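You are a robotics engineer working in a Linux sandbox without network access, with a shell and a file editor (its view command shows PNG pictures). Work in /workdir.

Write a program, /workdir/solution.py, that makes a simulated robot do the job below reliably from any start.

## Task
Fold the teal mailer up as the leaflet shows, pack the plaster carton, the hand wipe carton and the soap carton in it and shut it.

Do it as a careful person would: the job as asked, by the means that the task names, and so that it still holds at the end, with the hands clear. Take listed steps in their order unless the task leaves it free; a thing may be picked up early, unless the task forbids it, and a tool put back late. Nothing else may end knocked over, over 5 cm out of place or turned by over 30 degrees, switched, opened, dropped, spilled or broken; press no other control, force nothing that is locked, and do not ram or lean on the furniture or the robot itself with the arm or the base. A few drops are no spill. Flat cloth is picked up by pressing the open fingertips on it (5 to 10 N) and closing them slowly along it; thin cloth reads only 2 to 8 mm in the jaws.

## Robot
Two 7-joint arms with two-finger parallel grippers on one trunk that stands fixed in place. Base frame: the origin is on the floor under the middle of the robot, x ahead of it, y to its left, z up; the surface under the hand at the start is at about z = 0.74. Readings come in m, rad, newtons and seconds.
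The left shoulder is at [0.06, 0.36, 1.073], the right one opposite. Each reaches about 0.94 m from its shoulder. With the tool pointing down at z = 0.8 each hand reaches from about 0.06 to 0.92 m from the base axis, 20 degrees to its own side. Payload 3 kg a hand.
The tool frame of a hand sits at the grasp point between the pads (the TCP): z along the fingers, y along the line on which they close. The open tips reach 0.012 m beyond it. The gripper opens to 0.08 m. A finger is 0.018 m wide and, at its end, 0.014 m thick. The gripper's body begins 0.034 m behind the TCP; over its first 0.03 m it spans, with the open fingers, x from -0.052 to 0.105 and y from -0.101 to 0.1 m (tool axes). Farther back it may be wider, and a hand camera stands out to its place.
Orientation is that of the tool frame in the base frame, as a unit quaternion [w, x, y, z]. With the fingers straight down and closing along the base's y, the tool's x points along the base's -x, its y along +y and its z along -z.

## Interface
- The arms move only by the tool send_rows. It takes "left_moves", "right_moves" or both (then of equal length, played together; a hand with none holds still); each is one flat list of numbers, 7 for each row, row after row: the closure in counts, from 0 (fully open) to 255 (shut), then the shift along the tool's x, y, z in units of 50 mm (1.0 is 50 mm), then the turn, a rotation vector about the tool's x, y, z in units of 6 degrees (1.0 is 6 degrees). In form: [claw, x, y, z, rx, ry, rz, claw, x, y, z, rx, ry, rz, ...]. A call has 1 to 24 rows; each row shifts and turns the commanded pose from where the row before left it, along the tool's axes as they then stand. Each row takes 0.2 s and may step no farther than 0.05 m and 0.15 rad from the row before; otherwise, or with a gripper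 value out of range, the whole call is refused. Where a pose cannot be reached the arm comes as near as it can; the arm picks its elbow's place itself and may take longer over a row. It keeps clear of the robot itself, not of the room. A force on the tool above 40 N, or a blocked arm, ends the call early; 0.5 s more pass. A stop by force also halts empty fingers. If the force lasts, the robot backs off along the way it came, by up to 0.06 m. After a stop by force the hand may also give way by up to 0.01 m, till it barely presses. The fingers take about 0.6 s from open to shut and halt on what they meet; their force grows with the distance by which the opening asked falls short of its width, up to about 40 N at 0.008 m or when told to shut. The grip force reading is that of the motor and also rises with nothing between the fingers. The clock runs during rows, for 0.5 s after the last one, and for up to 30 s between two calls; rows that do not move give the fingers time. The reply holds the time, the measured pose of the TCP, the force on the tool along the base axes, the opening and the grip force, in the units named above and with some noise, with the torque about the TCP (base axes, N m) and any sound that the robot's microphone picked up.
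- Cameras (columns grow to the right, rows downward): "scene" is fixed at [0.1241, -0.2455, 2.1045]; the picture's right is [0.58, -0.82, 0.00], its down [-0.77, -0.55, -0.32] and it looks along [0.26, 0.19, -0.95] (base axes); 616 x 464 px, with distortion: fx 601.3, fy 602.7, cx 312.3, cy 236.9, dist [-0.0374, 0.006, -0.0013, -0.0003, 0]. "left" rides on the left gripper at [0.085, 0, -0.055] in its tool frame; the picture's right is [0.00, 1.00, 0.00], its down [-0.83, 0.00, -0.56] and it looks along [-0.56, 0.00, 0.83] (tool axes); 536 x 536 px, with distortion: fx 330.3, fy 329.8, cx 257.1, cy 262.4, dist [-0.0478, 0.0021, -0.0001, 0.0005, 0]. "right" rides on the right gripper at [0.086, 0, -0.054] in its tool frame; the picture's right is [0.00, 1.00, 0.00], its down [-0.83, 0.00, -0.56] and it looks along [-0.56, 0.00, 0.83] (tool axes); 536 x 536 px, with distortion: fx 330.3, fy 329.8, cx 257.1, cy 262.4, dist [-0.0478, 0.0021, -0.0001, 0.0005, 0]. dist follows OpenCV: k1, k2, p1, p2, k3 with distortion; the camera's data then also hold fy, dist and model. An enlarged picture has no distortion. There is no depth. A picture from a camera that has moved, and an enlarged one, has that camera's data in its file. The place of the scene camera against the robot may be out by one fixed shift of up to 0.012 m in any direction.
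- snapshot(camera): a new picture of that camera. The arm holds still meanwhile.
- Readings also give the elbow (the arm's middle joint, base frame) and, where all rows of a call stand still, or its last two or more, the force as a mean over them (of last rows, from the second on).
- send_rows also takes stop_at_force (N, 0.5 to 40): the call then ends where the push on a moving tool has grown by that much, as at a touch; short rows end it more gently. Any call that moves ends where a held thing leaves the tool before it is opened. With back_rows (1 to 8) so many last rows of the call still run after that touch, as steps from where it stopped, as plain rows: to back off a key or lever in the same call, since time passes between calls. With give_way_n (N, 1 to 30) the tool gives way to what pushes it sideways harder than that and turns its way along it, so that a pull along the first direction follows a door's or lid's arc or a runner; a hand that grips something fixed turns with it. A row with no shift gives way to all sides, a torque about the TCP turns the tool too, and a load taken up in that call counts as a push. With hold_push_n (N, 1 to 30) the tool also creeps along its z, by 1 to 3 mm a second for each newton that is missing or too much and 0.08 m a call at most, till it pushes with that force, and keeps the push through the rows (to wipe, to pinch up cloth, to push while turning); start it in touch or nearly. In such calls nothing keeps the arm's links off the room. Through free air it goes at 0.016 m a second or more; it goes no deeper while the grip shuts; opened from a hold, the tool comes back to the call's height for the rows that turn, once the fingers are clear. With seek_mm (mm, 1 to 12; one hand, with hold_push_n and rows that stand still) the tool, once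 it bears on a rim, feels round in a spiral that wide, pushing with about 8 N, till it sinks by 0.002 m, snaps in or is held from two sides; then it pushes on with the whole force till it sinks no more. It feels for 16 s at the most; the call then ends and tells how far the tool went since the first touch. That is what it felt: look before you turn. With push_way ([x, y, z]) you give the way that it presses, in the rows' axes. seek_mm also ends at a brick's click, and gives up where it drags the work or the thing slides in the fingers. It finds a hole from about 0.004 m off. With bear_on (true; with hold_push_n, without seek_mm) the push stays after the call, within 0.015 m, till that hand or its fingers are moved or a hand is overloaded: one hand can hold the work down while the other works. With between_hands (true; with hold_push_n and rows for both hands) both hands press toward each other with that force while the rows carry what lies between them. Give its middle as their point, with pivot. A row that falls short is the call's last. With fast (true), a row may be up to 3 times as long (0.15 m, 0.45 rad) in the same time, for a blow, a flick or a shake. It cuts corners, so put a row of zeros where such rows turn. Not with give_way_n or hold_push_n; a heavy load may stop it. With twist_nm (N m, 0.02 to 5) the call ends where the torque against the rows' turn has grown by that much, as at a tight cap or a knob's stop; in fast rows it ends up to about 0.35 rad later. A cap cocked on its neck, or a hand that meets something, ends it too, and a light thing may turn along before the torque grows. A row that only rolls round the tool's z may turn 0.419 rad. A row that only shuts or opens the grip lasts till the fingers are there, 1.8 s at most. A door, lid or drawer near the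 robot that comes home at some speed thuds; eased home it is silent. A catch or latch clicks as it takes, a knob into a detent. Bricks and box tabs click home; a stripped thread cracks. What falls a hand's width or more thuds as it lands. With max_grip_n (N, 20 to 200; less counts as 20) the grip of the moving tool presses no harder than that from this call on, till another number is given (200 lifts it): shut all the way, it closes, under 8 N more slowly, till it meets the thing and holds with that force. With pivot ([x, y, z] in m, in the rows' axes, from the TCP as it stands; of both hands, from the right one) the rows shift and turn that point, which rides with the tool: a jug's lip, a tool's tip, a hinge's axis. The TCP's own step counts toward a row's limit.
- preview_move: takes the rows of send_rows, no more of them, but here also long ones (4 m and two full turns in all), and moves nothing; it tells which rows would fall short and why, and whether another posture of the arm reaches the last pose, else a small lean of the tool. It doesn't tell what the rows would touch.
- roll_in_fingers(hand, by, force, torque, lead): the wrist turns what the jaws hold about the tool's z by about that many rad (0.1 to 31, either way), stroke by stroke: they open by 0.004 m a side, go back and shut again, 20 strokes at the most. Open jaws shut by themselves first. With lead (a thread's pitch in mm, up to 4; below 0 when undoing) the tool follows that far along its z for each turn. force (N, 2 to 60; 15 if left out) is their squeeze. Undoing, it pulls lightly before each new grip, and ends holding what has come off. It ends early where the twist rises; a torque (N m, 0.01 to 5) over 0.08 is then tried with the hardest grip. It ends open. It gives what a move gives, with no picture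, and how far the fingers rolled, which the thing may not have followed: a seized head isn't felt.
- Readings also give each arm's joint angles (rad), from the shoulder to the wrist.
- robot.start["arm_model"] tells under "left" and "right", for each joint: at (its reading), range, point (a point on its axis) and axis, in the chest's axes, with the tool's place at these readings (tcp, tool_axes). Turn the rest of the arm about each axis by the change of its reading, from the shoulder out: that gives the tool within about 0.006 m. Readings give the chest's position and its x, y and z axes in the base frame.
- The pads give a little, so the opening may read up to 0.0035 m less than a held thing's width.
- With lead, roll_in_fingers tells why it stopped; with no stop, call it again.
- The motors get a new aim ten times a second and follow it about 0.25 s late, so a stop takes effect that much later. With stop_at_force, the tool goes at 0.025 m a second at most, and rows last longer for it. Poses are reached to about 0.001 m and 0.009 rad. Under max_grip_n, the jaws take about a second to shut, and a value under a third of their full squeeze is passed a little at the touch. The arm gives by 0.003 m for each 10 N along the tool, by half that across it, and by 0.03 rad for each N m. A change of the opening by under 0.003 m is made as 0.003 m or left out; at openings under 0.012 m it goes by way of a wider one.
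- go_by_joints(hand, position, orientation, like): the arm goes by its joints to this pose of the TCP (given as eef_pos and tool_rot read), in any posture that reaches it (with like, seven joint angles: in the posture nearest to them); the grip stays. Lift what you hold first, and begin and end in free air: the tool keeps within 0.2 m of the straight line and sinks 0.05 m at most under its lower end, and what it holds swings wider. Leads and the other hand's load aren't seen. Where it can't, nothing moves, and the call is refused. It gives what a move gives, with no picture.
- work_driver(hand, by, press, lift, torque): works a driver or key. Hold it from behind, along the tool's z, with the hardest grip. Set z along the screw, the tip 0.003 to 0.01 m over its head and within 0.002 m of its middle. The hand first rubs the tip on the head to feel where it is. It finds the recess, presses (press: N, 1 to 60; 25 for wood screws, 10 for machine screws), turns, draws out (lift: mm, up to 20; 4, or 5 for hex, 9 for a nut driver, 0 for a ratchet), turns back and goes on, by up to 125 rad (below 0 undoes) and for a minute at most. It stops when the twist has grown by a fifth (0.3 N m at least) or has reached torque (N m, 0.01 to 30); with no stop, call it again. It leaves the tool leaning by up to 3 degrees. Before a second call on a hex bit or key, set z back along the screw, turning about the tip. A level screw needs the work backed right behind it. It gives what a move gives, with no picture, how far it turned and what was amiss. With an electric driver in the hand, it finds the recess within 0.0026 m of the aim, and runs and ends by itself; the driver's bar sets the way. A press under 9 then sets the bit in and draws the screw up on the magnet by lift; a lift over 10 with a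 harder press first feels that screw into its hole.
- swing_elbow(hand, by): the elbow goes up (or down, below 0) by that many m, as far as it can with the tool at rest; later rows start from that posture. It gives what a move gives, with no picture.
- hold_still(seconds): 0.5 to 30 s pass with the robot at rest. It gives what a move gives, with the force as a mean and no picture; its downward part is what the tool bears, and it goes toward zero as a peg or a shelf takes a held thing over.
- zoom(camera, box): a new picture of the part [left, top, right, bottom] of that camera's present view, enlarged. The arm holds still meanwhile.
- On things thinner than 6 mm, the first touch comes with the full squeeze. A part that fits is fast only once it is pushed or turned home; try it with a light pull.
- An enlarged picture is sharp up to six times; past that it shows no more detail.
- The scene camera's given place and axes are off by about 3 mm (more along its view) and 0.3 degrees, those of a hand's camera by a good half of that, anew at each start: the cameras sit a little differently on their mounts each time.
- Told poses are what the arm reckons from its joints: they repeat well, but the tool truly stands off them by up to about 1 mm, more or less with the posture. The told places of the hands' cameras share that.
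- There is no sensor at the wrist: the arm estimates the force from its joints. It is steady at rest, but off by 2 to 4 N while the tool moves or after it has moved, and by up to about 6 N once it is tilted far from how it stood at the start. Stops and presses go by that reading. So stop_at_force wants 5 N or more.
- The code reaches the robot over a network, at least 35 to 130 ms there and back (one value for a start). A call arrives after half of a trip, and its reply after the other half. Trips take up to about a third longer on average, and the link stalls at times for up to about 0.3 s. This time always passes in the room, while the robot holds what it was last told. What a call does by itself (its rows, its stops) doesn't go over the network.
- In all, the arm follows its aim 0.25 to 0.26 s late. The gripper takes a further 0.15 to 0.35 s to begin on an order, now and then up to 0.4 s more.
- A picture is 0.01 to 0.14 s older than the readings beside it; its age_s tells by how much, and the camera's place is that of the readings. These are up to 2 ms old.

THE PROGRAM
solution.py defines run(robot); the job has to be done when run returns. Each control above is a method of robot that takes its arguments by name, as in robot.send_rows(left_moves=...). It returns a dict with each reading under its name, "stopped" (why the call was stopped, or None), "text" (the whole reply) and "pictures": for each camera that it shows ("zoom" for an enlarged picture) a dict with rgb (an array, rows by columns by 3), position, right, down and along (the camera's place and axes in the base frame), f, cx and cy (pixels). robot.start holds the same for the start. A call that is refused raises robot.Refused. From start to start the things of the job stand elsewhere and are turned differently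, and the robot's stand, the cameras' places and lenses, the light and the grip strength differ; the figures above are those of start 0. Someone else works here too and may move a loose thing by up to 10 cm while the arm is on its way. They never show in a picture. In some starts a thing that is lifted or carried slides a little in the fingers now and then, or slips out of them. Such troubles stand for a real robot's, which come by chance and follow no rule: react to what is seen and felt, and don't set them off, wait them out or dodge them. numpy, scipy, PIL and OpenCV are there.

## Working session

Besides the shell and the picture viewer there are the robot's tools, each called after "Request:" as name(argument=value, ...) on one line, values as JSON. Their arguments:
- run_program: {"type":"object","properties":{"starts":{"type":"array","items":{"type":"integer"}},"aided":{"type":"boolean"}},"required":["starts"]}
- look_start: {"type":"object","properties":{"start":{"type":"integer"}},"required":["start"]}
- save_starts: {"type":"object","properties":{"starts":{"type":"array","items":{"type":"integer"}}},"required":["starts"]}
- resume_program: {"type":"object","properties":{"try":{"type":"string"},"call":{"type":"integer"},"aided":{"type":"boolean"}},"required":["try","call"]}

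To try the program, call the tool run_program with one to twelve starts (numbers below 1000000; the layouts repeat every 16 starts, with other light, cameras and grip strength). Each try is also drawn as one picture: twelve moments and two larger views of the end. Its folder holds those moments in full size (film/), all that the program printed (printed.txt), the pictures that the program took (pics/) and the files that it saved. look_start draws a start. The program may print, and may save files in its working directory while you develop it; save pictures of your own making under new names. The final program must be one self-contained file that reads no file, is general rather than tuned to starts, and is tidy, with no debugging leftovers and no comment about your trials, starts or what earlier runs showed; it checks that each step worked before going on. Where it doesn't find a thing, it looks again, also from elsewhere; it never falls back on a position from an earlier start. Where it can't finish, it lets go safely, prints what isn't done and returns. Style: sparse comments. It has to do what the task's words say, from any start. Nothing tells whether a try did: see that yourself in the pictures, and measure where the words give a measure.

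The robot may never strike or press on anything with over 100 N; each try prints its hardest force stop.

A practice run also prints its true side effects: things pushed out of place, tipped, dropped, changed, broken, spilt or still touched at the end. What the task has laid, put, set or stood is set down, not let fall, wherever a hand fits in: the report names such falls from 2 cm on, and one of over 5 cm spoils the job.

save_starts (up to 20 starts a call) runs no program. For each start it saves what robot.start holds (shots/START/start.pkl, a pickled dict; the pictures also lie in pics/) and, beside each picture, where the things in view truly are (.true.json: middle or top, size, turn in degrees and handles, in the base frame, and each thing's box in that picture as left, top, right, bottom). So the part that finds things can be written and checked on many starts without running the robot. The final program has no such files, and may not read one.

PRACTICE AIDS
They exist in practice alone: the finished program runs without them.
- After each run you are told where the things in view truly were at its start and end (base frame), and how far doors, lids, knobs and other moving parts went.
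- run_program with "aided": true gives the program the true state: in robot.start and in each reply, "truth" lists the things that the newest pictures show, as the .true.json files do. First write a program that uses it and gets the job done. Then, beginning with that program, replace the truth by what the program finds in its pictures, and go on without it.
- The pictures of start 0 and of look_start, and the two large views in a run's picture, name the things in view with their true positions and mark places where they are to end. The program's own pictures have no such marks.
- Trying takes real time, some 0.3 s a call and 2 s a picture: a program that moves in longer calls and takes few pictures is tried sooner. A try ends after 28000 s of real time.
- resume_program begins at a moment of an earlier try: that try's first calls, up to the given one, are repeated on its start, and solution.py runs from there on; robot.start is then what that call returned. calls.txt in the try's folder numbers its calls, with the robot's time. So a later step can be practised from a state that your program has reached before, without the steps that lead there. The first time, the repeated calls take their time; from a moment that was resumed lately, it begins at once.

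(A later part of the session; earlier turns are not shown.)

```bash
cd /workdir; cat src/d_job.py
```

```text
WORKER = {1: 'right', -1: 'left'}
SIDE_NAMES = {1: 'right', -1: 'left'}
# name: (x in the box where it is lowered, x where it is let go, height of the TCP there)
PACKING = {'plaster carton': (-41, -41, 27.5), 'hand wipe carton': (13, -11, 35), 'soap carton': (40, 40, 35)}
GRIP_HEIGHT = 20
EAR_FOLDED = 76


class Job:
    def __init__(self, robot):
        self.robot, self.arms = robot, Arms(robot)
        self.move, self.hop = self.arms.move, self.arms.hop
        self.mounts = {hand: np.zeros(6) for hand in HANDS}
        self.mailer, self.cartons, self.span, self.last_look = Mailer(Frame(540, -60, 0)), {}, None, []

    @property
    def box(self):
        return self.mailer.frame

    @property
    def fold(self):
        return self.mailer.fold

    def view(self, hand):
        return View(self.robot.snapshot(camera=hand)['pictures'][hand], hand, self.mounts[hand])

    def views(self, poses):
        self.reach(poses, jaws=80)
        return [self.view(hand) for hand in poses]

    def survey_poses(self, shift=0):
        return {hand: (np.array([540 - abs(shift), shift - 60 + 287 * s, 330]), rx(19 * s) @ upright(90 * s))
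                for hand, s in HANDS.items()}

    def look_poses(self, turn=0):
        points = self.mailer.rims()
        x, y, z = (points.min(axis=0) + points.max(axis=0)) / 2
        return {hand: (np.array([min(x, 570) + 140 * cos(100 + turn), y + 140 * s * sin(100 + turn), 270 + 0.6 * z]),
                       upright((100 + turn) * s)) for hand, s in HANDS.items()}

    def rest_pose(self, hand):
        return np.array([450, self.box.origin[1] + 400 * HANDS[hand], 300]), upright(100 * HANDS[hand])

    def reach(self, goals, jaws=0):
        """Bring hands to their work and the other one out of the way; if the arms meet, part them first."""
        goals = {hand: goals.get(hand) or self.rest_pose(hand) for hand in HANDS}
        try:
            self.hop(goals, jaws)
        except Snag:
            self.hop({hand: self.rest_pose(hand) for hand in HANDS})
            self.arms.elbows_out()
            self.hop(goals, jaws)
        self.arms.elbows_out()

    def look(self):
        for turn in (0, 25):
            self.last_look = self.views(self.look_poses(turn))
            mailer = locate(self.mailer, self.last_look)
            if mailer is None:
                self.mailer = search(self.mailer, self.views(self.survey_poses(turn)))
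                continue
            moved, self.mailer = np.linalg.norm(mailer.frame.origin - self.box.origin), mailer
            if moved < 50 or turn:
                return
        raise GiveUp('finding the mailer')

    def achieve(self, what, done, action, tries=3):
        """Do a step, look, and do it again until it is seen to have worked."""
        while not done():
            tries -= 1
            if tries < 0:
                raise GiveUp(what)
            try:
                action()
            except Snag as snag:
                print('%s: %s' % (what, snag))
                self.arms.let_go()
            self.look()

    def lies_at(self, place, within=15):
        return np.linalg.norm(self.box.origin - place.origin) < within and abs(wrap(self.box.yaw - place.yaw)) < 5

    def get_bearings(self):
        """Find the work area, the blank and the cartons, and calibrate the cameras on the blank."""
        for hand, pose in self.survey_poses().items():
            self.arms.unfold(hand, pose)
        for shift in (0, 60, -60):
            views = self.views(self.survey_poses(shift))
            self.span = table_end(views[1], -1), table_end(views[0], 1)
            self.mailer = search(self.mailer, views)
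            if None not in self.span and agreement(refine(self.mailer, views), views) > 0.6:
                break
        else:
            raise GiveUp('finding the mailer')
        x, y, _ = self.box.point((0, 55, 0))
        views += self.views({hand: (np.array([min(x, 570) - 90, y + 190 * s, 300]), upright(180))
                             for hand, s in HANDS.items()})
        views += self.views(self.look_poses())
        self.mailer, self.mounts = calibrate(shuffle(self.mailer, views, (4, 2)), views)
        if agreement(self.mailer, views) < 0.6:
            raise GiveUp('finding the mailer')
        self.cartons = {name: self.find(name, views) for name in CARTONS}

    def find(self, name, views=()):
        place, miss = find_carton(name, views, self.span)
        for shift in (0, -90, 90):
            if miss < 6:
                break
            place, miss = find_carton(name, self.views(self.survey_poses(shift)), self.span)
        if place is None:
            raise GiveUp('finding the ' + name)
        return place

    def pick(self, name):
        """Take a carton across its width, looking again from just above it. Returns the hand."""
        place = self.cartons.pop(name, None) or self.find(name)
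        hand = 'left' if place.origin[1] > self.box.origin[1] else 'right'

        def above(z):
            middle = 180 - 15 * HANDS[hand]
            return place.point((0, 0, z)), upright(middle + wrap(place.yaw - middle, 180))

        self.reach({hand: above(130)}, jaws=80)
        for look in range(5):
            seen, miss = find_carton(name, [self.view(hand)], self.span)
            if seen is None or look == 4:
                raise Snag('the %s is not where it was seen' % name)
            moved, place = np.linalg.norm(seen.origin - place.origin), seen
            if moved < 6 and miss < 3 and look:
                break
            self.move({hand: above(85)})
        self.move({hand: above(36)})
        self.move({hand: above(GRIP_HEIGHT)}, step=5, retries=0, stop_at_force=12)
        self.move({hand: above(GRIP_HEIGHT)}, jaws=0, wait=3)
        if abs(self.arms.opening(hand) + 1.5 - CARTONS[name][1]) > 4:
            raise Snag('the %s is not held across its width' % name)
        self.move({hand: above(48)}, step=15)
        return hand

    def park(self, name, place):
        hand = self.pick(name)
        spot = place.point((0, 0, 0)), upright(place.yaw)
        self.move({hand: at_height(spot, 48)}, step=30)
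        self.move({hand: at_height(spot, GRIP_HEIGHT + 1)}, step=7)
        self.move({hand: at_height(spot, GRIP_HEIGHT + 1)}, jaws=80, wait=3)
        self.move({hand: at_height(spot, 90)})
        self.cartons[name] = self.find(name, [self.view(hand)])

    def working_room(self, flat, upright_place):
        """Points on the table that the mailer or a fingertip will pass over."""
        blank = PATTERN.point[::2]
        blank = np.vstack([blank, blank * 0.6, blank * 0.25])
        room = [flat.point(np.vstack([blank, [(0, 325, 0), (50, 320, 0), (22, -165, 0)]]))]
        for pair, places in plan_drags(self.box, flat):
            room += [place.point(blank) for place in places]
            room += [[in_nook(place, pair, side, 15, 0)[0] for side in SIDES] for place in (places[0], places[-1])]
        room += [flat.toward(upright_place, part).point(blank[blank[:, 1] < 130]) for part in np.linspace(0, 1, 9)]
        room += [upright_place.point([(side * x, y, 0) for side in SIDES for x in (245, 280) for y in (-50, -20)])]
        return np.vstack(room)

    def make_room(self, room):
        """Set the cartons that lie in the way aside."""
        for name in list(CARTONS) * 3:
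            here = self.cartons[name]
            if clearance(room, name, here) > 15:
                continue
            others = np.array([place.point((x, 0, 0)) for other, place in self.cartons.items() if other != name
                               for x in (-25, 0, 25)])

            def cost(spot):
                lack = max(0, 35 - clearance(room, name, spot)) + max(0, 62 - clearance(others, name, spot))
                return 30 * lack + np.linalg.norm(spot.origin - here.origin)

            left = here.origin[1] > self.box.origin[1]
            ys = self.span[1] - np.arange(32, 200, 15) if left else self.span[0] + np.arange(42, 200, 15)
            spot = min((Frame(x, y, 180) for x in range(430, 700, 20) for y in ys), key=cost)
            try:
                self.park(name, spot)
            except Snag as snag:
                print('setting the %s aside: %s' % (name, snag))
                self.arms.let_go()
                self.cartons[name] = self.find(name)

    def drag_blank(self, goal):
        """Carry the flat blank between a fingertip of each hand, just clear of the table."""
        pair, places = plan_drags(self.box, goal)[0]
        sides = dict(zip(HANDS, sorted(SIDES, key=lambda side: -in_nook(self.box, pair, side, 0, 0)[0][1])))
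        yaw = self.box.yaw + sum(wrap(b.yaw - a.yaw) for a, b in zip(places, places[1:])) / 2
        turns = {hand: 45 + 90 * round((azimuth - yaw - 45) / 90) for hand, azimuth in zip(HANDS, (135, 205))}
        lift = dict.fromkeys(HANDS, 13.3)

        def ways(*stops):
            return {hand: [in_nook(place, pair, sides[hand], gap, lift[hand] + z, turns[hand])
                           for place, gap, z in stops] for hand in HANDS}

        self.reach({hand: way[0] for hand, way in ways((self.box, 8, 50)).items()})
        self.move(ways((self.box, 8, 7)))
        self.move(ways((self.box, 8, 0), (self.box, 5, 0)), step=2)
        for hand in HANDS:
            lift[hand] += 13.3 - self.arms.pose(hand)[0][2]
        self.move(ways((self.box, 2, 0), *[(place, 2, 0) for place in places]), step=7, retries=0)
        self.move(ways((places[-1], 7, 1), (places[-1], 7, 90)))
        self.mailer.frame = places[-1]

    def press(self, hand, frame, x, y, axes, force):
        """Hold the card down with a fingertip; the arm gives by about 1 mm for 2.7 N."""
        self.move({hand: corner(frame, (x, y, 7), axes)})
        idle, z = self.arms.force(hand)[2], 3 - force / 2.8
        for _ in range(3):
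            self.move({hand: corner(frame, (x, y, z), axes)}, step=2)
            lack = force - self.arms.force(hand)[2] + idle
            if lack < 2.5:
                return
            z -= lack / 2.6

    def felt(self, hand, crease):
        p, axes = self.arms.pose(hand)
        return crease.local(p + axes @ LEADING_CORNER)

    def overfold(self, hand, crease, length, start, top, dwell):
        """Card springs back by about half, and less when it is held a while."""
        self.move({hand: [behind_flap(crease, length, a) for a in (*np.arange(start, top - 10, 9), top - 10,
                                                                   top - 6, top - 3, top)]})
        if dwell:
            self.arms.dwell(dwell)
        self.move({hand: [behind_flap(crease, length, a) for a in range(top - 10, 50, -12)]
                   + [pusher(crease, -length, 45, 28)]})

    def raise_tuck(self):
        """Prise the tuck flap up by its edge; it is the handle for the long walls."""
        crease, length, bite = self.box.sub(0, 231.6, 180), 52, 6.5
        if self.fold['tuck'] > 16:
            self.reach({'left': pusher(crease, -90, 110, 28), 'right': corner(crease, (0, 56, 110), HOLDING)})
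            self.press('right', crease, 0, 56, HOLDING, 16)
            self.move({'left': pusher(crease, -72, 11, 28)})
            self.overfold('left', crease, length, self.fold['tuck'] - 4, 120, 0)
            return self.fold.update(tuck=57)
        self.reach({'left': pusher(crease, -length - 30, 110), 'right': corner(crease, (0, 56, 110), HOLDING)})
        self.move({'left': [pusher(crease, -length - 8, 50), pusher(crease, -length - 5, 4)]})
        self.move({'left': pusher(crease, -length - 5, -1.5)}, step=2)
        table = self.felt('left', crease)[2]
        self.press('right', crease, 0, 56, HOLDING, 19)
        y = -length + bite + 1
        for _ in range(3):
            self.move({'left': pusher(crease, y, table)}, step=2)
            edge = self.felt('left', crease)[1]
            if y - edge > bite - 1:
                break
            y = edge + bite + 1
        crease = crease.sub(0, edge + length)

        def arc(angle, depth, lean=0):
            return pusher(crease, (depth - length) * cos(angle), table + (length - depth) * sin(angle), lean)

        # The edge slips off the finger at first, but keeps enough of a kink for a second bite.
        self.move({'left': [arc(a, bite) for a in np.linspace(0, 30, 9)[1:]]})
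        self.move({'left': [arc(a, depth) for a, depth in zip(np.linspace(30, 9, 6), (bite, bite, bite, 3, 0, -4))]
                   + [raised(arc(0, -5), 3)]})
        self.move({'left': [raised(arc(0, depth), 0.3) for depth in (-4, 5)]}, step=2)
        self.move({'left': [raised(arc(a, np.interp(a, [16, 40], [5, 13]), np.interp(a, [0, 16], [0, 28])), 0.3)
                            for a in (4, 8, 12, 16, 22, 30, 40, 50, 60)]})
        self.move({'right': raised(self.arms.told['right'], 2)}, step=2)
        self.overfold('left', crease, length, 68, 120, 0)
        self.fold.update(tuck=57)

    def tuck_hinge(self):
        """The y and z of the tuck flap's crease, and the flap's slope."""
        back, slope = self.fold['back'], self.fold['back'] + self.fold['lid']
        return ((59 + 58 * cos(back) + 114.6 * cos(slope), 1.5 + 58 * sin(back) + 114.6 * sin(slope)),
                slope + self.fold['tuck'])

    def hoist(self, spot, axes, crease, x, top, twist, low):
        """Hold the card down at spot and swing what lies beyond the crease up by the tuck flap, then down to low."""
        box, (hinge, slope) = self.box, self.tuck_hinge()
        slope, start = max(65, slope), np.degrees(np.arctan2(hinge[1] - 1.5, hinge[0] - crease))

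        def swung(angle, out=36):
            place = crease + (231.3 - crease) * cos(angle), 1.5 + (231.3 - crease) * sin(angle)
            return on_tuck(box, place, np.interp(angle, [start, top], [slope, twist]), x, out)

        self.reach({'left': on_tuck(box, hinge, slope, x, 120), 'right': corner(box, (*spot, 110), axes)},
                   jaws={'left': 36, 'right': 0})
        self.press('right', box, *spot, axes, 15.5)
        self.move({'left': on_tuck(box, hinge, slope, x)}, step=20)
        self.pinch('left')
        self.move({'left': [swung(a) for a in (*np.arange(start + 5, top, 5), *np.arange(top, low - 1, -5))]})
        self.move({'left': swung(low)}, jaws=50, wait=3)
        self.move({'left': swung(low, 110)})

    def pinch(self, hand):
        self.move({hand: self.arms.told[hand]}, jaws=0, wait=3)
        if self.arms.opening(hand) > 7:
            raise Snag('the %s hand holds more than the card' % hand)

    def crease_front(self):
        axes = rz(6) @ ry(3) @ rx(22) @ PLUMB
        self.hoist((0, -88), axes, -59, 30, 60, 110, 15)
        self.move({'right': corner(self.box, (0, -88, 3.5), axes)}, step=2)
        self.move({'right': corner(self.box, (0, -135, 60), axes)}, step=15)
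        self.fold.update(front=18)

    def fold_front(self):
        crease = self.box.sub(22, -59)
        self.reach({'right': pusher(crease, -90, 110, 28), 'left': corner(crease, (0, 72, 110), HOLDING)})
        self.press('left', crease, 0, 72, HOLDING, 16)
        self.move({'right': pusher(crease, -80, 30, 28)})
        self.move({'right': [pusher(crease, -75, 11, 28), behind_flap(crease, 58, 18)]}, step=15)
        self.overfold('right', crease, 58, 18, 154, 6)
        self.fold.update({'front': 86, ('front ear', 1): -12, ('front ear', -1): -12})

    def crease_back(self):
        self.hoist((-38, -26), rz(6) @ ry(3) @ rx(-3) @ PLUMB, 59, 50, 85, 105, 45)
        self.fold.update(back=35, lid=0, tuck=35)

    def fold_back(self):
        """Push the back wall over from under the lid."""
        crease, axes = self.box.sub(-36, 59, 180), rz(6) @ ry(3) @ rx(-3) @ PLUMB
        self.reach({'left': pusher(crease, -215, 45, 38), 'right': corner(self.box, (-38, -26, 110), axes)})
        self.press('right', self.box, -38, -26, axes, 16)
        self.move({'left': pusher(crease, -150, 45, 38)})
        self.move({'left': pusher(crease, -12, 50, 40)}, step=8)
        self.move({'left': [on_face(crease, a, 52, 42) for a in np.linspace(98, 139, 12)]})
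        self.arms.dwell(6)
        self.move({'left': [on_face(crease, a, 52, 42) for a in range(133, 80, -12)] + [pusher(crease, -170, 45, 38)]},
                  step=20)
        self.fold.update(back=68, lid=-27, tuck=33)

    def hold_front(self, side, worker=None, aside=1):
        """Pinch the front wall with the hand that does not work on this side; returns the hand and its poses."""
        hand, angle = WORKER[-side], self.fold['front']

        def held(lift=-2, out=40, box=self.box, angle=max(90, angle + 1)):
            return on_front(box, side, angle, lift, out, aside)

        self.reach({hand: held(0, 110, self.box.sub(0, -30 * (aside < 1)), angle), WORKER[side]: worker},
                   jaws={hand: 36, WORKER[side]: 0})
        self.move({hand: [held(0, 90, angle=angle), held(0, angle=angle)]}, step=20)
        self.pinch(hand)
        self.move({hand: held()}, step=3)
        return hand, held

    def leave_front(self, hand, held):
        self.move({hand: held(0, box=self.box)}, jaws=36, wait=3)
        self.move({hand: [held(0, 90, self.box), held(0, 150, self.box.sub(0, -40))]})

    def carry(self, goal, aside):
        hand, held = self.hold_front(1, aside=aside)
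        self.move({hand: [held(2, box=self.box.toward(goal, part)) for part in np.linspace(0, 1, 17)[1:]]
                   + [held(0, box=goal)]})
        self.mailer.frame = goal
        self.leave_front(hand, held)

    def fold_ears(self, side):
        box, hand = self.box, WORKER[side]
        grip = self.hold_front(side, box.pose((side * 210, -70, 160), PLUMB))
        for wall, name, wall_angle in ((-1, 'front ear', 90), (1, 'back ear', self.fold['back'] - 3)):
            if self.fold[name, side] > EAR_FOLDED:
                continue
            start = min(self.fold[name, side], 0) - (12 if wall > 0 else 20)
            way = [behind_ear(box, side, wall, wall_angle, a) for a in (*np.arange(start, 91, 15), *range(100, 151, 10))]
            beside = way[0][0] + box.axes @ (side * 45 * (wall > 0), 0, 0), way[0][1]
            self.move({hand: [raised(beside, 70), beside] + way})
            self.arms.dwell(4)
            way = [behind_ear(box, side, wall, wall_angle, a) for a in np.linspace(150, 50, 7)[1:]]
            self.move({hand: way + [raised(way[-1], 70)]})
            self.fold[name, side] = 86
        self.move({hand: box.pose((side * 210, -70, 160), PLUMB)})
        self.leave_front(*grip)

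    def raise_side(self, side):
        """Lift the box a little, so that a finger gets under the side flap, and stand the flap up."""
        hand, crease = WORKER[side], self.box.sub(side * 100.7, -31 - 14 * side, side * 90)
        holder, held = self.hold_front(side, pusher(crease, -150, 110, 28))
        self.move({holder: held(42), hand: pusher(crease, -150, 20, 28)}, step=20)
        self.move({hand: [pusher(crease, -135, 10.5, 28)] + [behind_flap(crease, 125, a, 15) for a in (9, 14)]}, step=8)
        self.move({holder: [held(lift) for lift in (30, 20, 12, 6, 2, 0, -2)]})
        self.move({hand: [behind_flap(crease, 128 - 0.2 * a, a, 15) for a in np.linspace(14, 88, 15)]})
        self.move({hand: [behind_flap(crease, 113, a, 15) for a in np.linspace(88, 36, 7)] + [pusher(crease, -130, 75, 28)]})
        self.fold['outer', side] = 39
        self.leave_front(holder, held)

    def hold_tuck(self, side, worker):
        """Stand the back wall upright by twisting the tuck flap; its ear would jam the side flap otherwise."""
        hand, box, (hinge, slope) = WORKER[-side], self.box, self.tuck_hinge()

        def held(out=34, hinge=(104, 166), slope=125):
            p, axes = on_tuck(box, hinge, slope, -side * 50, out, -side * 20)
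            return p, axes @ rz(90 - 90 * side)

        self.reach({hand: held(100, hinge, slope), WORKER[side]: worker}, jaws={hand: 60, WORKER[side]: 0})
        self.move({hand: held(34, hinge, slope)}, step=20)
        self.pinch(hand)
        self.move({hand: held()}, step=8)
        return hand, held

    def roll_side(self, side):
        """Curl the side flap over the ears, then lock it."""
        box, hand, outer = self.box.sub(0, -4), WORKER[side], self.fold['outer', side]
        curled, by_tuck = self.fold['inner', side] > 40, self.fold['back'] < 81
        if curled:
            way = [round_curl(box, side, a) for a in np.linspace(outer - 12, 88, 12)]
        else:
            way = [behind_side(box, side, a, 0, 0) for a in np.linspace(outer - 6, 64, 5)]
        ready = way[0][0] + box.axes @ (side * 25, 0, 45), way[0][1]
        holder, held = self.hold_tuck(side, ready) if by_tuck else self.hold_front(side, ready)
        self.move({hand: way}, jaws=32 * curled, step=15)
        if not curled:
            self.move({hand: [behind_side(box, side, 64, 0, width) for width in (12, 24, 36, 46)]}, jaws=46, wait=2)
            self.move({hand: [behind_side(box, side, a, 0, 46) for a in (72, 80, 88)]
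                       + [behind_side(box, side, 90, a, 46) for a in (10, 20, 30, 45, 55, 65, 75, 85)]}, step=15)
        self.lock_side(box, side)
        if by_tuck:
            self.move({holder: held()}, jaws=60, wait=3)
            self.move({holder: held(100)})
        else:
            self.leave_front(holder, held)

    def lock_side(self, box, side):
        """Squeeze the curled flap to line its tabs up, and press on it with the palm until they click."""
        hand = WORKER[side]
        wide = self.arms.jaws[hand]

        def astride(jaws, z):
            return astride_side(box, side, 13 + 0.83 * jaws, z, jaws)

        self.move({hand: astride(wide, 24)}, step=6, retries=0)
        self.move({hand: astride(wide, 18)}, step=3)
        self.move({hand: [astride(width, 18) for width in np.linspace(wide, 9, 5)[1:]]}, jaws=0, wait=3)
        self.arms.clicked = False
        for _ in range(8):
            self.move({hand: astride(9, 17)}, jaws=0, step=4, wait=5, max_grip_n=20)
            self.move({hand: astride(9, 8)}, step=1.2)
            self.move({hand: astride(9, 7)}, jaws=26, step=0.2, max_grip_n=200)
            if self.arms.clicked:
                self.fold.update({'front': 89.5, 'back': 89.5, ('outer', side): 90, ('inner', side): 180,
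                                  ('front ear', side): 90, ('back ear', side): 90})
                break
            self.move({hand: astride(9, 17)}, step=4)
        else:
            self.move({hand: astride(70, 24)}, jaws=76, step=12)
            self.fold.update({('outer', side): 50, ('inner', side): 112})
        self.move({hand: raised(self.arms.told[hand], 100)})

    def pack(self, name):
        """Set a carton on the floor of the box; the second one pushes the first aside to make room."""
        hand = self.pick(name)
        box, (x, end, z) = self.box, PACKING[name]

        def at(x, z, y=4):
            return box.pose((x, y, z), PLUMB)

        self.move({hand: [at(HANDS[hand] * -200, 48), at(HANDS[hand] * -170, 95), at(x, 95)]}, step=30)
        reach = overhang(name, self.view(hand), self.arms.pose(hand), GRIP_HEIGHT)
        if reach is None:
            raise Snag('the %s is no longer held' % name)
        y = 4 + np.clip(reach - CARTONS[name][0] / 2, -15, 15)
        self.move({hand: [at(x, 95, y), at(x, z + 12, y)]}, step=20)
        self.move({hand: [at(x, z, y), at(end, z, y)]}, step=5)
        self.move({hand: at(end, z, y)}, jaws=self.arms.opening(hand) + 9, wait=3)
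        self.move({hand: at(end, 90, y)})

    def packed(self, name):
        place, _ = find_carton(name, self.last_look, self.span, 3)
        return place is not None and np.all(np.abs(self.box.local(place.origin)[:2]) < (75, 35))

    def fold_wing(self, side):
        """Sweep the wing forward with one finger, then squeeze it toward the lid between both."""
        box, hand, slope = self.box, WORKER[side], min(65, self.fold['back'] + self.fold['lid'])

        def at(*numbers, **others):
            return at_wing(box, side, *numbers, **others)

        grip = self.hold_front(side, at(120, -32, slope=slope), aside=0.35)
        self.move({hand: at(36, -32, slope=slope)}, step=20, jaws=46)
        self.move({hand: [at(36, -14, slope=a) for a in np.linspace(slope, 90, 4)]}, step=12)
        self.move({hand: [at(*spot) for spot in ((36, 0), (34, 12), (29, 26), (20, 34), (10, 35), (2, 34), (-8, 33),
                                                 (-18, 32), (-27, 30))]}, step=8)
        self.move({hand: [at(-30, 25, 32), at(-34, 17, 18)]}, jaws=18, step=4, wait=3)
        self.arms.dwell(6)
        self.move({hand: at(-28, 32)}, jaws=46, step=4, wait=1)
        self.move({hand: [at(-15, 36), at(5, 36), at(90, 36)]}, step=15)
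        self.fold.update({('wing', side): 91, 'lid': -5})
        self.leave_front(*grip)

    def tip_lid(self):
        """Crease the lid forward, so that it hangs over the box."""
        slope, tuck = self.fold['back'] + self.fold['lid'], self.fold['tuck']
        self.reach({'left': behind_lid(self.box, slope, tuck, 25)})
        self.move({'left': [behind_lid(self.box, a, tuck) for a in np.linspace(slope, 148, 20)]}, step=8, wait=3)
        self.move({'left': [behind_lid(self.box, a, tuck) for a in np.linspace(148, 100, 6)]})
        self.fold.update(lid=24)

    def shut_lid(self):
        """One hand backs the box. The other steers the tuck flap in with one finger and presses the lid with the other."""
        box, now = self.box, (self.fold['back'] + self.fold['lid'], self.fold['tuck'])

        def backing(y, z):
            return corner(box, (0, y, z), BACKING, (0, -1, -1))

        self.reach({'left': backing(85, 130)})
        self.move({'left': backing(70, 28)})
        self.move({'left': backing(61.5, 28)}, step=4)
        self.arms.elbows_out()
        self.hop({'right': over_lid(box, steering_spot(*now, 32, 25), 42)}, jaws=42)
        spots = [steering_spot(*np.maximum(now, stage), 32) for stage in (now, (124, 52), (130, 62), (133, 72), (135, 84),
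                                                                      (137, 96), (139, 108), (141, 116), (146, 116))]
        spots += [steering_spot(*stage) for stage in ((151, 116, 31), (155, 114, 29), (159, 110, 26), (163, 104, 23))]
        self.move({'right': [over_lid(box, spot, 42) for spot in spots]}, step=6)
        y, z = spots[-1] + (42 * cos(28), 42 * sin(28) - 3)
        self.move({'right': over_lid(box, (y, z), 42, 1)}, step=3)
        self.move({'right': [over_lid(box, (y, z), width, 1) for width in (42, 52, 62, 72)]}, jaws=72, wait=2)
        self.move({'right': over_lid(box, (y - 10, 66), 72, 1, 20)}, step=5)
        self.move({'right': over_lid(box, (y - 10, 58), 72, 1, 20)}, step=2)
        self.arms.dwell(5)
        self.move({'right': over_lid(box, (y - 20, 110), 72, 1, 20), 'left': backing(80, 40)}, step=6)
        self.fold.update(lid=90, tuck=90)

    def folded(self, what, crease, angle, action, tries=3):
        self.achieve(what, lambda: self.fold[crease] > angle, action, tries)

    def fold_up(self):
        middle = np.clip(np.mean(self.span), -110, 0)
        flat, facing = Frame(510, middle - 50, -20), Frame(530, middle, -90)
        if self.fold['tuck'] < 10:
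            self.make_room(self.working_room(flat, facing))
            self.look()
            self.achieve('laying the blank ready', lambda: self.lies_at(flat), lambda: self.drag_blank(flat), tries=7)
        if self.fold['back'] < 20:
            self.folded('raising the tuck flap', 'tuck', 42, self.raise_tuck, tries=5)
        self.folded('creasing the front wall', 'front', 12, self.crease_front)
        self.folded('folding the front wall up', 'front', 76, self.fold_front)
        self.folded('creasing the back wall', 'back', 22, self.crease_back)
        self.folded('folding the back wall up', 'back', 60, self.fold_back)
        if self.fold['outer', 1] < 20:
            self.achieve('turning the mailer', lambda: self.lies_at(facing, 30), lambda: self.carry(facing, 1))
        for side in SIDES:
            ears = ('front ear', side), ('back ear', side)
            self.achieve('folding the %s ears in' % SIDE_NAMES[side],
                         lambda: min(self.fold[ear] for ear in ears) > EAR_FOLDED, lambda: self.fold_ears(side))
        for side in SIDES:
            self.folded('raising the %s side wall' % SIDE_NAMES[side], ('outer', side), 25, lambda: self.raise_side(side))
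            self.achieve('locking the %s side wall' % SIDE_NAMES[side],
                         lambda: self.mailer.locked(side), lambda: self.roll_side(side))

    def fill(self):
        for name in PACKING:
            self.achieve('packing the ' + name, lambda: self.packed(name), lambda: self.pack(name), tries=4)

    def shut(self):
        for side in SIDES:
            self.folded('folding the %s wing in' % SIDE_NAMES[side], ('wing', side), 83,
                        lambda: self.fold_wing(side))
        place = Frame(510, -30, -20)
        if self.fold['lid'] < 5:
            self.achieve('turning the box', lambda: self.lies_at(place, 30), lambda: self.carry(place, 0.35))
        self.folded('tipping the lid forward', 'lid', 15, self.tip_lid)
        self.folded('shutting the lid', 'lid', 84, self.shut_lid)
```

```bash
cd /workdir; cat src/b_vision.py
```

```text
# name: (length, width, hue)
CARTONS = {'plaster carton': (90, 46, 221), 'hand wipe carton': (85, 48, 44), 'soap carton': (72, 44, 324)}
CARTON_HEIGHT = 17
SIDES = (1, -1)


def cut_pattern():
    """name: (parent, a point of the crease on one of the axes, outline in the flat blank)."""
    def mirror(half):
        return half + [(-x, y) for x, y in half[::-1]]

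    tuck_corner = [(65.3 + 20 * cos(a), 264 + 20 * sin(a)) for a in (0, 30, 60, 90)]
    panels = {'floor': (None, None, mirror([(100.7, -59), (100.7, 59)])),
              'front': ('floor', (0, -59), mirror([(97.3, -59), (97.3, -117.3), (10.5, -117.3), (7.5, -110), (1, -107)])),
              'back': ('floor', (0, 59), mirror([(97.3, 59), (97.3, 117)])),
              'lid': ('back', (0, 117), mirror([(89.5, 117), (89.5, 231.6)])),
              'tuck': ('lid', (0, 231.6), mirror([(85.3, 231.6)] + tuck_corner))}
    ear = [(97.3, 63), (149, 63), (153, 67), (153, 99.6), (128, 113.4), (97.3, 116)]
    wing = [(89.5, 120.5), (100.5, 123), (113, 132), (127, 148.5), (139, 168), (139, 208.4), (89.5, 226)]
    for s in SIDES:
        for name, parent, outline in (
                ('front ear', 'front', [(x, -y) for x, y in ear]), ('back ear', 'back', ear), ('wing', 'lid', wing),
                ('outer', 'floor', [(100.7, -60.4), (158.7, -60.4), (158.7, 60.4), (100.7, 60.4)]),
                ('top', ('outer', s), [(158.7, -57), (165.6, -56.6), (165.6, 56.6), (158.7, 57)]),
                ('inner', ('top', s), [(165.6, -56.6), (222.8, -53.5), (222.8, 53.5), (165.6, 56.6)])):
            panels[name, s] = parent, (s * outline[0][0], 0), [(s * x, y) for x, y in outline]
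    return panels


class Pattern:
    """The flat blank as a map of its panels and as short pieces of their rims."""

    def __init__(self):
        self.panels = cut_pattern()
        self.names = list(self.panels)
        self.map, rims = np.full((1300, 1300), -1, np.int16), []
        for index, (_, _, outline) in enumerate(self.panels.values()):
            outline = np.array([(x, y, 0.0) for x, y in outline])
            cv2.fillPoly(self.map, [np.int32(16 * (2 * outline[:, :2] + 650))], index, shift=4)
            turn = np.sign(cv2.contourArea(np.float32(outline[:, :2]), oriented=True))
            for a, b in zip(outline, np.roll(outline, -1, axis=0)):
                length = np.linalg.norm(b - a)
                n, out = int(length / 7) + 1, np.cross(b - a, (0, 0, turn)) / length
                rims += [(index, *(a + (b - a) * (k + 0.5) / n), *((b - a) / n / 2), *out) for k in range(n)]
        rims = np.array(rims)
        self.owner, self.point, self.half, self.out = rims[:, 0].astype(int), rims[:, 1:4], rims[:, 4:7], rims[:, 7:]
        self.cut = self.panel_at(self.point + 0.9 * self.out) < 0
        self.slit = self.cut & (self.panel_at(self.point + 4.5 * self.out) >= 0)
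        self.ends = np.flatnonzero(np.diff(self.owner)) + 1

    def panel_at(self, points):
        column, row = np.moveaxis(np.clip(2 * points[..., :2] + 650.5, 0, 1299).astype(int), -1, 0)
        return self.map[row, column]


PATTERN = Pattern()
CREASES = [name for name in PATTERN.names[1:] if name[0] != 'top']
RANGES = {name: {'lid': (-45, 105), 'inner': (-20, 186), 'front ear': (-100, 105)}.get(
    name if isinstance(name, str) else name[0], (-20, 105)) for name in CREASES}
FACE = np.array([0, 0, 1.5])


class Mailer:
    """Where the mailer lies and how far each crease is folded; an inner wall's angle includes its wall top's."""

    def __init__(self, frame, fold=None):
        self.frame, self.fold = frame, dict(fold or dict.fromkeys(CREASES, 0.0))

    def changed(self, shift=(0, 0, 0), turns=()):
        x, y, _ = self.frame.origin
        return Mailer(Frame(x + shift[0], y + shift[1], self.frame.yaw + shift[2]),
                      {name: angle + dict(turns).get(name, 0) for name, angle in self.fold.items()})

    def locked(self, side):
        return self.fold['outer', side] > 80 and self.fold['inner', side] > 160

    def loose(self):
        """The creases that no locked side wall holds."""
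        held = [name for s in SIDES if self.locked(s)
                for name in ('front', 'back', ('front ear', s), ('back ear', s), ('inner', s))]
        return [name for name in CREASES if name not in held]

    def placed(self):
        """For each panel, the axes and origin that carry its middle plane from the flat blank into the room."""
        placed, angles = {'floor': (self.frame.axes, self.frame.point(FACE))}, dict(self.fold)
        for s in SIDES:
            angles['top', s] = angles['inner', s] * (0.2 + angles['inner', s] / 600)
            angles['inner', s] -= angles['top', s]
        for name in PATTERN.names[1:]:
            parent, (x, y), _ = PATTERN.panels[name]
            axes, origin = placed[parent]
            turned = axes @ (rx(np.sign(y) * angles[name]) if y else ry(-np.sign(x) * angles[name]))
            placed[name] = turned, origin + (axes - turned) @ (x, y, 0)
        return [np.array(part) for part in zip(*placed.values())]

    def rims(self):
        return carried(self.placed(), PATTERN.owner, PATTERN.point)

    def possible(self):
        return self.rims()[:, 2].min() > -6 and all(
            RANGES[name][0] < angle < RANGES[name][1] for name, angle in self.fold.items())


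def carried(placed, panels, points):
    """Where points of the flat blank are, once its panels are placed."""
    return placed[1][panels] + np.einsum('nij,...nj->...ni', placed[0][panels], points)


def sample(image, pixels):
    if not pixels.size:
        return np.zeros(pixels.shape[:-1] + image.shape[2:])
    flat = np.float32(pixels).reshape(len(pixels), -1, 2)
    return cv2.remap(image, flat, None, cv2.INTER_LINEAR).reshape(pixels.shape[:-1] + image.shape[2:])


class View:
    """A hand camera's picture, taken with the jaws open."""

    def __init__(self, picture, hand, mount):
        self.hand = hand
        self.told = 1000 * np.array(picture['position']) - TABLE, np.column_stack(
            [picture['right'], picture['down'], picture['along']])
        self.remount(mount)
        self.focus = np.array([picture['f'], picture.get('fy', picture['f'])])
        self.middle, self.dist = np.array([picture['cx'], picture['cy']]), picture.get('dist', np.zeros(5))
        rgb = picture['rgb'].astype(np.float32)
        bright, dim = rgb.max(axis=2), rgb.min(axis=2)
        self.rgb = rgb = rgb * np.float32(0.55 / np.median(rgb[(dim > 0.75 * bright) & (bright > 60)], axis=0))
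        self.hsv = cv2.cvtColor(cv2.GaussianBlur(rgb, (0, 0), 0.7), cv2.COLOR_RGB2HSV)
        x, y = np.moveaxis((np.dstack(np.indices(rgb.shape[:2])[::-1]) - self.middle) / self.focus, 2, 0)
        fingers = (y > 0.23) & (abs(x) > 0.32) | (y > 0.71)
        self.clear = cv2.erode(np.uint8(~fingers), np.ones((7, 7)), borderValue=0)
        self.teal = cv2.GaussianBlur(np.maximum(rgb[..., 1:].min(axis=2) - rgb[..., 0], 0), (0, 0), 0.7)
        self.tint = self.teal / (self.hsv[..., 2] + 0.02)
        self.blot = self.coloured(187, 16, 0.3) * self.clear
        self.vote = np.clip((self.tint - 0.27) / 0.1, -1, self.coloured(187, 20, 0)) * self.clear

    def remount(self, mount):
        """Apply the camera's own shift and turn on its mount."""
        place, axes = self.told
        self.place = place + axes @ mount[:3]
        self.axes = axes @ Rotation.from_rotvec(mount[3:], degrees=True).as_matrix()

    def coloured(self, hue, spread, saturation):
        h, s, v = np.moveaxis(self.hsv, 2, 0)
        return np.uint8((abs(wrap(h - hue)) < spread) & (s > saturation) & (v > 0.05))

    def project(self, points):
        local = (points - self.place) @ self.axes
        x, y = np.moveaxis(np.clip(local[..., :2] / np.maximum(local[..., 2:], 1), -2, 2), -1, 0)
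        (k1, k2, p1, p2, k3), rr = self.dist, x * x + y * y
        scale = 1 + rr * (k1 + rr * (k2 + rr * k3))
        return self.middle + self.focus * np.stack([x * scale + 2 * p1 * x * y + p2 * (rr + 2 * x * x),
                                                    y * scale + 2 * p2 * x * y + p1 * (rr + 2 * y * y)], axis=-1)

    def ground(self, pixels, z=0):
        flat = cv2.undistortPoints(((pixels - self.middle) / self.focus)[:, None], np.eye(3), np.array(self.dist))[:, 0]
        rays = np.column_stack([flat, np.ones(len(flat))]) @ self.axes.T
        return self.place + rays * (z - self.place[2]) / np.minimum(rays[:, 2:], -1e-3)


def sketch(placed, view, scale=1):
    """Draw the teal that a view should show. Also returns the rim pieces in sight and the way to the camera from each."""
    def pixels(panels, points):
        return np.int32(16 * scale * view.project(carried(placed, panels, points)))

    axes, origins = placed
    drawn = np.zeros(scale * np.array(view.clear.shape), np.uint8)
    for face in pixels(PATTERN.owner, PATTERN.point - PATTERN.half + [[-FACE], [FACE]]):
        for polygon in np.split(face, PATTERN.ends):
            cv2.fillPoly(drawn, [polygon], 1, shift=4)
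    eye = np.einsum('pi,pij->pj', view.place - origins, axes)
    sight = eye[PATTERN.owner] - PATTERN.point
    sight /= np.linalg.norm(sight, axis=1, keepdims=True)
    flutes = PATTERN.cut & (np.einsum('ni,ni->n', sight, PATTERN.out) > 0.6 / scale - 0.1)
    asked = np.flatnonzero(flutes | (scale > 1))
    rays = (carried(placed, PATTERN.owner[asked], (PATTERN.point + 0.3 * PATTERN.out)[asked]) - view.place) @ axes
    part, panel = -eye[:, 2:] / (rays[..., 2] + 1e-9), np.arange(len(axes))[:, None]
    hidden = (PATTERN.panel_at(eye[:, None] + part[..., None] * rays) == panel) & (part > 0) & (part < 1)
    shown = asked[~(hidden & (panel != PATTERN.owner[asked])).any(axis=0)]
    cut = shown[flutes[shown]]
    ends = [PATTERN.point[cut] + along * PATTERN.half[cut] + face * FACE
            for along, face in ((-1, -1), (-1, 1), (1, 1), (1, -1))]
    for quad in pixels(PATTERN.owner[cut], np.array(ends)).swapaxes(0, 1).copy():
        cv2.fillConvexPoly(drawn, quad, 0, shift=4)
    return drawn, shown, sight[shown]


def misfit(mailer, views):
    """The lower, the better the teal that the mailer should show agrees with the views."""
    placed = mailer.placed()
    return -sum(view.vote[sketch(placed, view)[0] > 0].sum() for view in views)


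def shuffle(mailer, views, steps):
    """Shift and turn the mailer for as long as it fits better."""
    best = misfit(mailer, views)
    for step in steps:
        while True:
            tries = [mailer.changed(way * step * [1, 1, 0.4]) for way in np.vstack([np.eye(3), -np.eye(3)])]
            costs = [misfit(other, views) for other in tries]
            if min(costs) >= best:
                break
            best, mailer = min(costs), tries[np.argmin(costs)]
    return mailer


def search(mailer, views):
    """Find the mailer, folded as it is, anywhere in the views."""
    blobs = []
    for view in views:
        count, labels, sizes, _ = cv2.connectedComponentsWithStats(view.blot)
        if count > 1:
            blobs.append(view.ground(1.0 * np.argwhere(labels == 1 + sizes[1:, 4].argmax())[::9, ::-1]))
    if not blobs:
        return mailer
    middle, own = np.median(np.vstack(blobs), axis=0), mailer.frame.local(mailer.rims().mean(axis=0))
    tries = [shuffle(Mailer(Frame(*(middle - rz(yaw) @ own)[:2], yaw), mailer.fold), views, (32, 16))
             for yaw in range(0, 360, 30)]
    return shuffle(min(tries, key=lambda other: misfit(other, views)), views, (8, 4, 2))


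def match_edges(mailer, view, reach):
    """Pair each place where the teal should end with the nearest one where it does; weigh how clearly it does."""
    placed = mailer.placed()
    drawn, shown, sight = sketch(placed, view, 3)
    plain = ~PATTERN.slit[shown] | (mailer.rims()[shown, 2] > 8)
    shown, sight = shown[plain], sight[plain]
    bulge = np.cross(sight, PATTERN.half[shown])
    bulge = np.where(PATTERN.cut[shown, None], FACE, 1.5 * bulge / np.linalg.norm(bulge, axis=1, keepdims=True))
    panels, points = np.tile(PATTERN.owner[shown], 2), np.vstack([PATTERN.point[shown] + way * bulge for way in SIDES])
    pixels, ahead = view.project(carried(placed, panels, [points, points + np.tile(PATTERN.half[shown], (2, 1))]))
    length = np.linalg.norm(ahead - pixels, axis=1) + 1e-9
    normals = (ahead - pixels)[:, ::-1] * [1, -1] / length[:, None]
    inner, outer = (sample(drawn, 3 * pixels + 2 * way * normals).astype(int) for way in (-1, 1))
    keep = (inner != outer) & (sample(view.clear, pixels) > 0)
    pixels, normals = pixels[keep], (normals * (inner - outer)[:, None])[keep]
    offsets = np.arange(-reach - 0.5, reach + 0.6, 0.5)
    profile = sample(view.teal, pixels[:, None] + offsets[:, None] * normals[:, None])
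    drop, offsets = np.maximum(profile[:, :-2] - profile[:, 2:], 0), offsets[1:-1]
    peak = offsets[(drop * np.exp(-(offsets / reach) ** 2)).argmax(axis=1)]
    near = drop ** 2 * (abs(offsets - peak[:, None]) <= 1.5) + 1e-12
    found = pixels + normals * (near @ offsets / near.sum(axis=1))[:, None]
    fall = sample(view.tint, found - 2 * normals) - sample(view.tint, found + 1.5 * normals)
    return panels[keep], points[keep], found, normals, np.minimum(length[keep] / 2.5, 1), np.clip(fall / 0.15 - 0.2, 0, 1)


def edge_misses(mailer, views, matches):
    placed = mailer.placed()
    return np.concatenate([size * clear * np.einsum('ni,ni->n', view.project(carried(placed, panels, points)) - found, normals)
                           for view, (panels, points, found, normals, size, clear) in zip(views, matches)])


def agreement(mailer, views):
    """The part of the mailer's edges that the views show where they should be."""
    size, clear = np.hstack([match_edges(mailer, view, 1.5)[4:] for view in views])
    return size @ clear / (size.sum() + 20)


def refine(mailer, views):
    """Adjust the place and the creases a little, so that the edges lie on those that are seen."""
    def unpack(numbers):
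        return mailer.changed(numbers[:3], dict(zip(loose, 3 * numbers[3:])))

    def misses(numbers):
        return np.concatenate([edge_misses(unpack(numbers), views, matches), 0.1 * numbers[:3], numbers[3:]])

    loose = mailer.loose()
    numbers = np.zeros(3 + len(loose))
    for reach in (5, 3):
        matches = [match_edges(unpack(numbers), view, reach) for view in views]
        numbers = least_squares(misses, numbers, loss='soft_l1', f_scale=0.7, max_nfev=5).x
    return unpack(numbers)


def swing(mailer, expected, views):
    """Try each crease at all angles, alone and with the next panel keeping its slope."""
    def cost(other):
        return misfit(other, views) + 8 * sum(np.sqrt(abs(other.fold[name] - expected.fold[name]) + 4) for name in CREASES)

    chains = [('back', 'lid'), ('lid', 'tuck')] + [(('outer', s), ('inner', s)) for s in SIDES]
    for names in [(name,) for name in CREASES] + chains:
        for sweep in (range(-180, 181, 6), (-4, -2, 0, 2, 4)):
            if set(names) <= set(mailer.loose()):
                tries = [mailer.changed(turns=dict(zip(names, (by, -by)))) for by in sweep]
                mailer = min(filter(Mailer.possible, tries), key=cost, default=mailer)
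    return mailer


def locate(expected, views):
    """The mailer as the views show it, starting from what is expected; None if nothing fits."""
    fits, near = [], shuffle(expected, views, (16, 8, 4, 2))
    for mailer in [near, expected] + [Mailer(near.frame.sub(0, y), near.fold) for y in (20, -20, 40, -40)]:
        for _ in range(3):
            before = misfit(mailer, views)
            mailer = refine(shuffle(swing(mailer, expected, views), views, (8, 4, 2)), views)
            if misfit(mailer, views) > before - 150:
                break
        fits.append((agreement(mailer, views), mailer))
        if fits[-1][0] > 0.83 - 0.03 * len(fits):
            break
    score, mailer = max(fits, key=lambda fit: fit[0])
    return mailer if score > 0.7 else None


def calibrate(blank, views):
    """Fit the flat blank's place together with how both cameras sit on their mounts."""
    def unpack(numbers):
        mounts = dict(zip(HANDS, numbers[3:].reshape(2, 6) * [2, 2, 2, 0.2, 0.2, 0.2]))
        for view in views:
            view.remount(mounts[view.hand])
        return blank.changed(numbers[:3]), mounts

    def misses(numbers):
        return np.concatenate([edge_misses(unpack(numbers)[0], views, matches), numbers[3:]])

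    numbers = np.zeros(15)
    for reach in (9, 5, 3):
        matches = [match_edges(unpack(numbers)[0], view, reach) for view in views]
        numbers = least_squares(misses, numbers, loss='soft_l1', f_scale=0.5, max_nfev=8).x
    return unpack(numbers)


def carton_patch(name, view, span, z):
    """The pixels of a carton's colour that lie together, and where they would be at the height z."""
    mask = cv2.morphologyEx(view.coloured(CARTONS[name][2], 15, 0.22), cv2.MORPH_OPEN, np.ones((2, 2), np.uint8))
    pixels = np.argwhere(mask)[:, ::-1] - 0.5
    if len(pixels):
        x, y, _ = view.ground(pixels).T
        pixels = pixels[(x > 230) & (x < 900) & (y > span[0] + 8) & (y < span[1] + 150)]
    if len(pixels) < 60:
        return None
    points = view.ground(pixels, z)
    some = points[::len(points) // 60]
    middle = some[(np.linalg.norm(some[:, None] - some, axis=2) < 45).sum(axis=1).argmax()]
    for _ in range(3):
        keep = np.linalg.norm(points - middle, axis=1) < 72
        middle = points[keep].mean(axis=0)
    return pixels[keep], points[keep]


def find_carton(name, views, span, bottom=0):
    """The place of a carton that lies flat at the height bottom, and how badly it fits the best view."""
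    length, width, _ = CARTONS[name]
    corners = np.array([(x * length / 2, y * width / 2, bottom + z) for x in SIDES for y in SIDES
                        for z in (0, CARTON_HEIGHT)])
    ways = np.array([(cos(a), sin(a)) for a in range(0, 360, 10)]).T
    best = None, np.inf
    for view in views:
        patch = carton_patch(name, view, span, bottom + CARTON_HEIGHT)
        if patch is None:
            continue
        (x, y), (a, b), yaw = cv2.minAreaRect(np.float32(patch[1][:, :2]))
        extent, scale = (patch[0] @ ways).max(axis=0), np.linalg.norm(patch[1][0] - view.place) / view.focus[0]
        fit = least_squares(lambda n: scale * ((view.project(Frame(*n).point(corners)) @ ways).max(axis=0) - extent),
                            (x, y, yaw + 90 * (a < b)), loss='soft_l1')
        if np.abs(fit.fun).mean() < best[1]:
            best = Frame(*fit.x), np.abs(fit.fun).mean()
    return best


def overhang(name, view, pose, below):
    """How far a held carton reaches from the TCP toward the camera; None if it is not there."""
    (p, axes), reach = pose, np.arange(15.0, 75)
    points = np.array([[p + axes @ (x, y, below) for y in (-12, 0, 12)] for x in reach])
    covered = sample(view.coloured(CARTONS[name][2], 15, 0.22), view.project(points)).all(axis=1)
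    return reach[covered].max() if covered.any() else None


def table_end(view, side):
    """How far the bare table reaches along y on one side: to its edge or to the tape."""
    ys = side * np.arange(120.0, 680, 2)
    pixels = view.project(np.array([[(x, y, 0) for x in range(420, 760, 5)] for y in ys]))
    bare = (sample(view.clear, pixels) > 0) & (sample(cv2.dilate(view.blot, np.ones((9, 9))), pixels) == 0)
    colours = np.log(sample(view.rgb, pixels) + 0.02)
    for k in range(len(ys) - 4):
        both = bare[k] & bare[k + 4]
        if both.sum() > 40 and np.quantile(np.abs(colours[k + 4] - colours[k])[both].max(axis=1), 0.2) > 0.07:
            return ys[k + 3]
    return None
```

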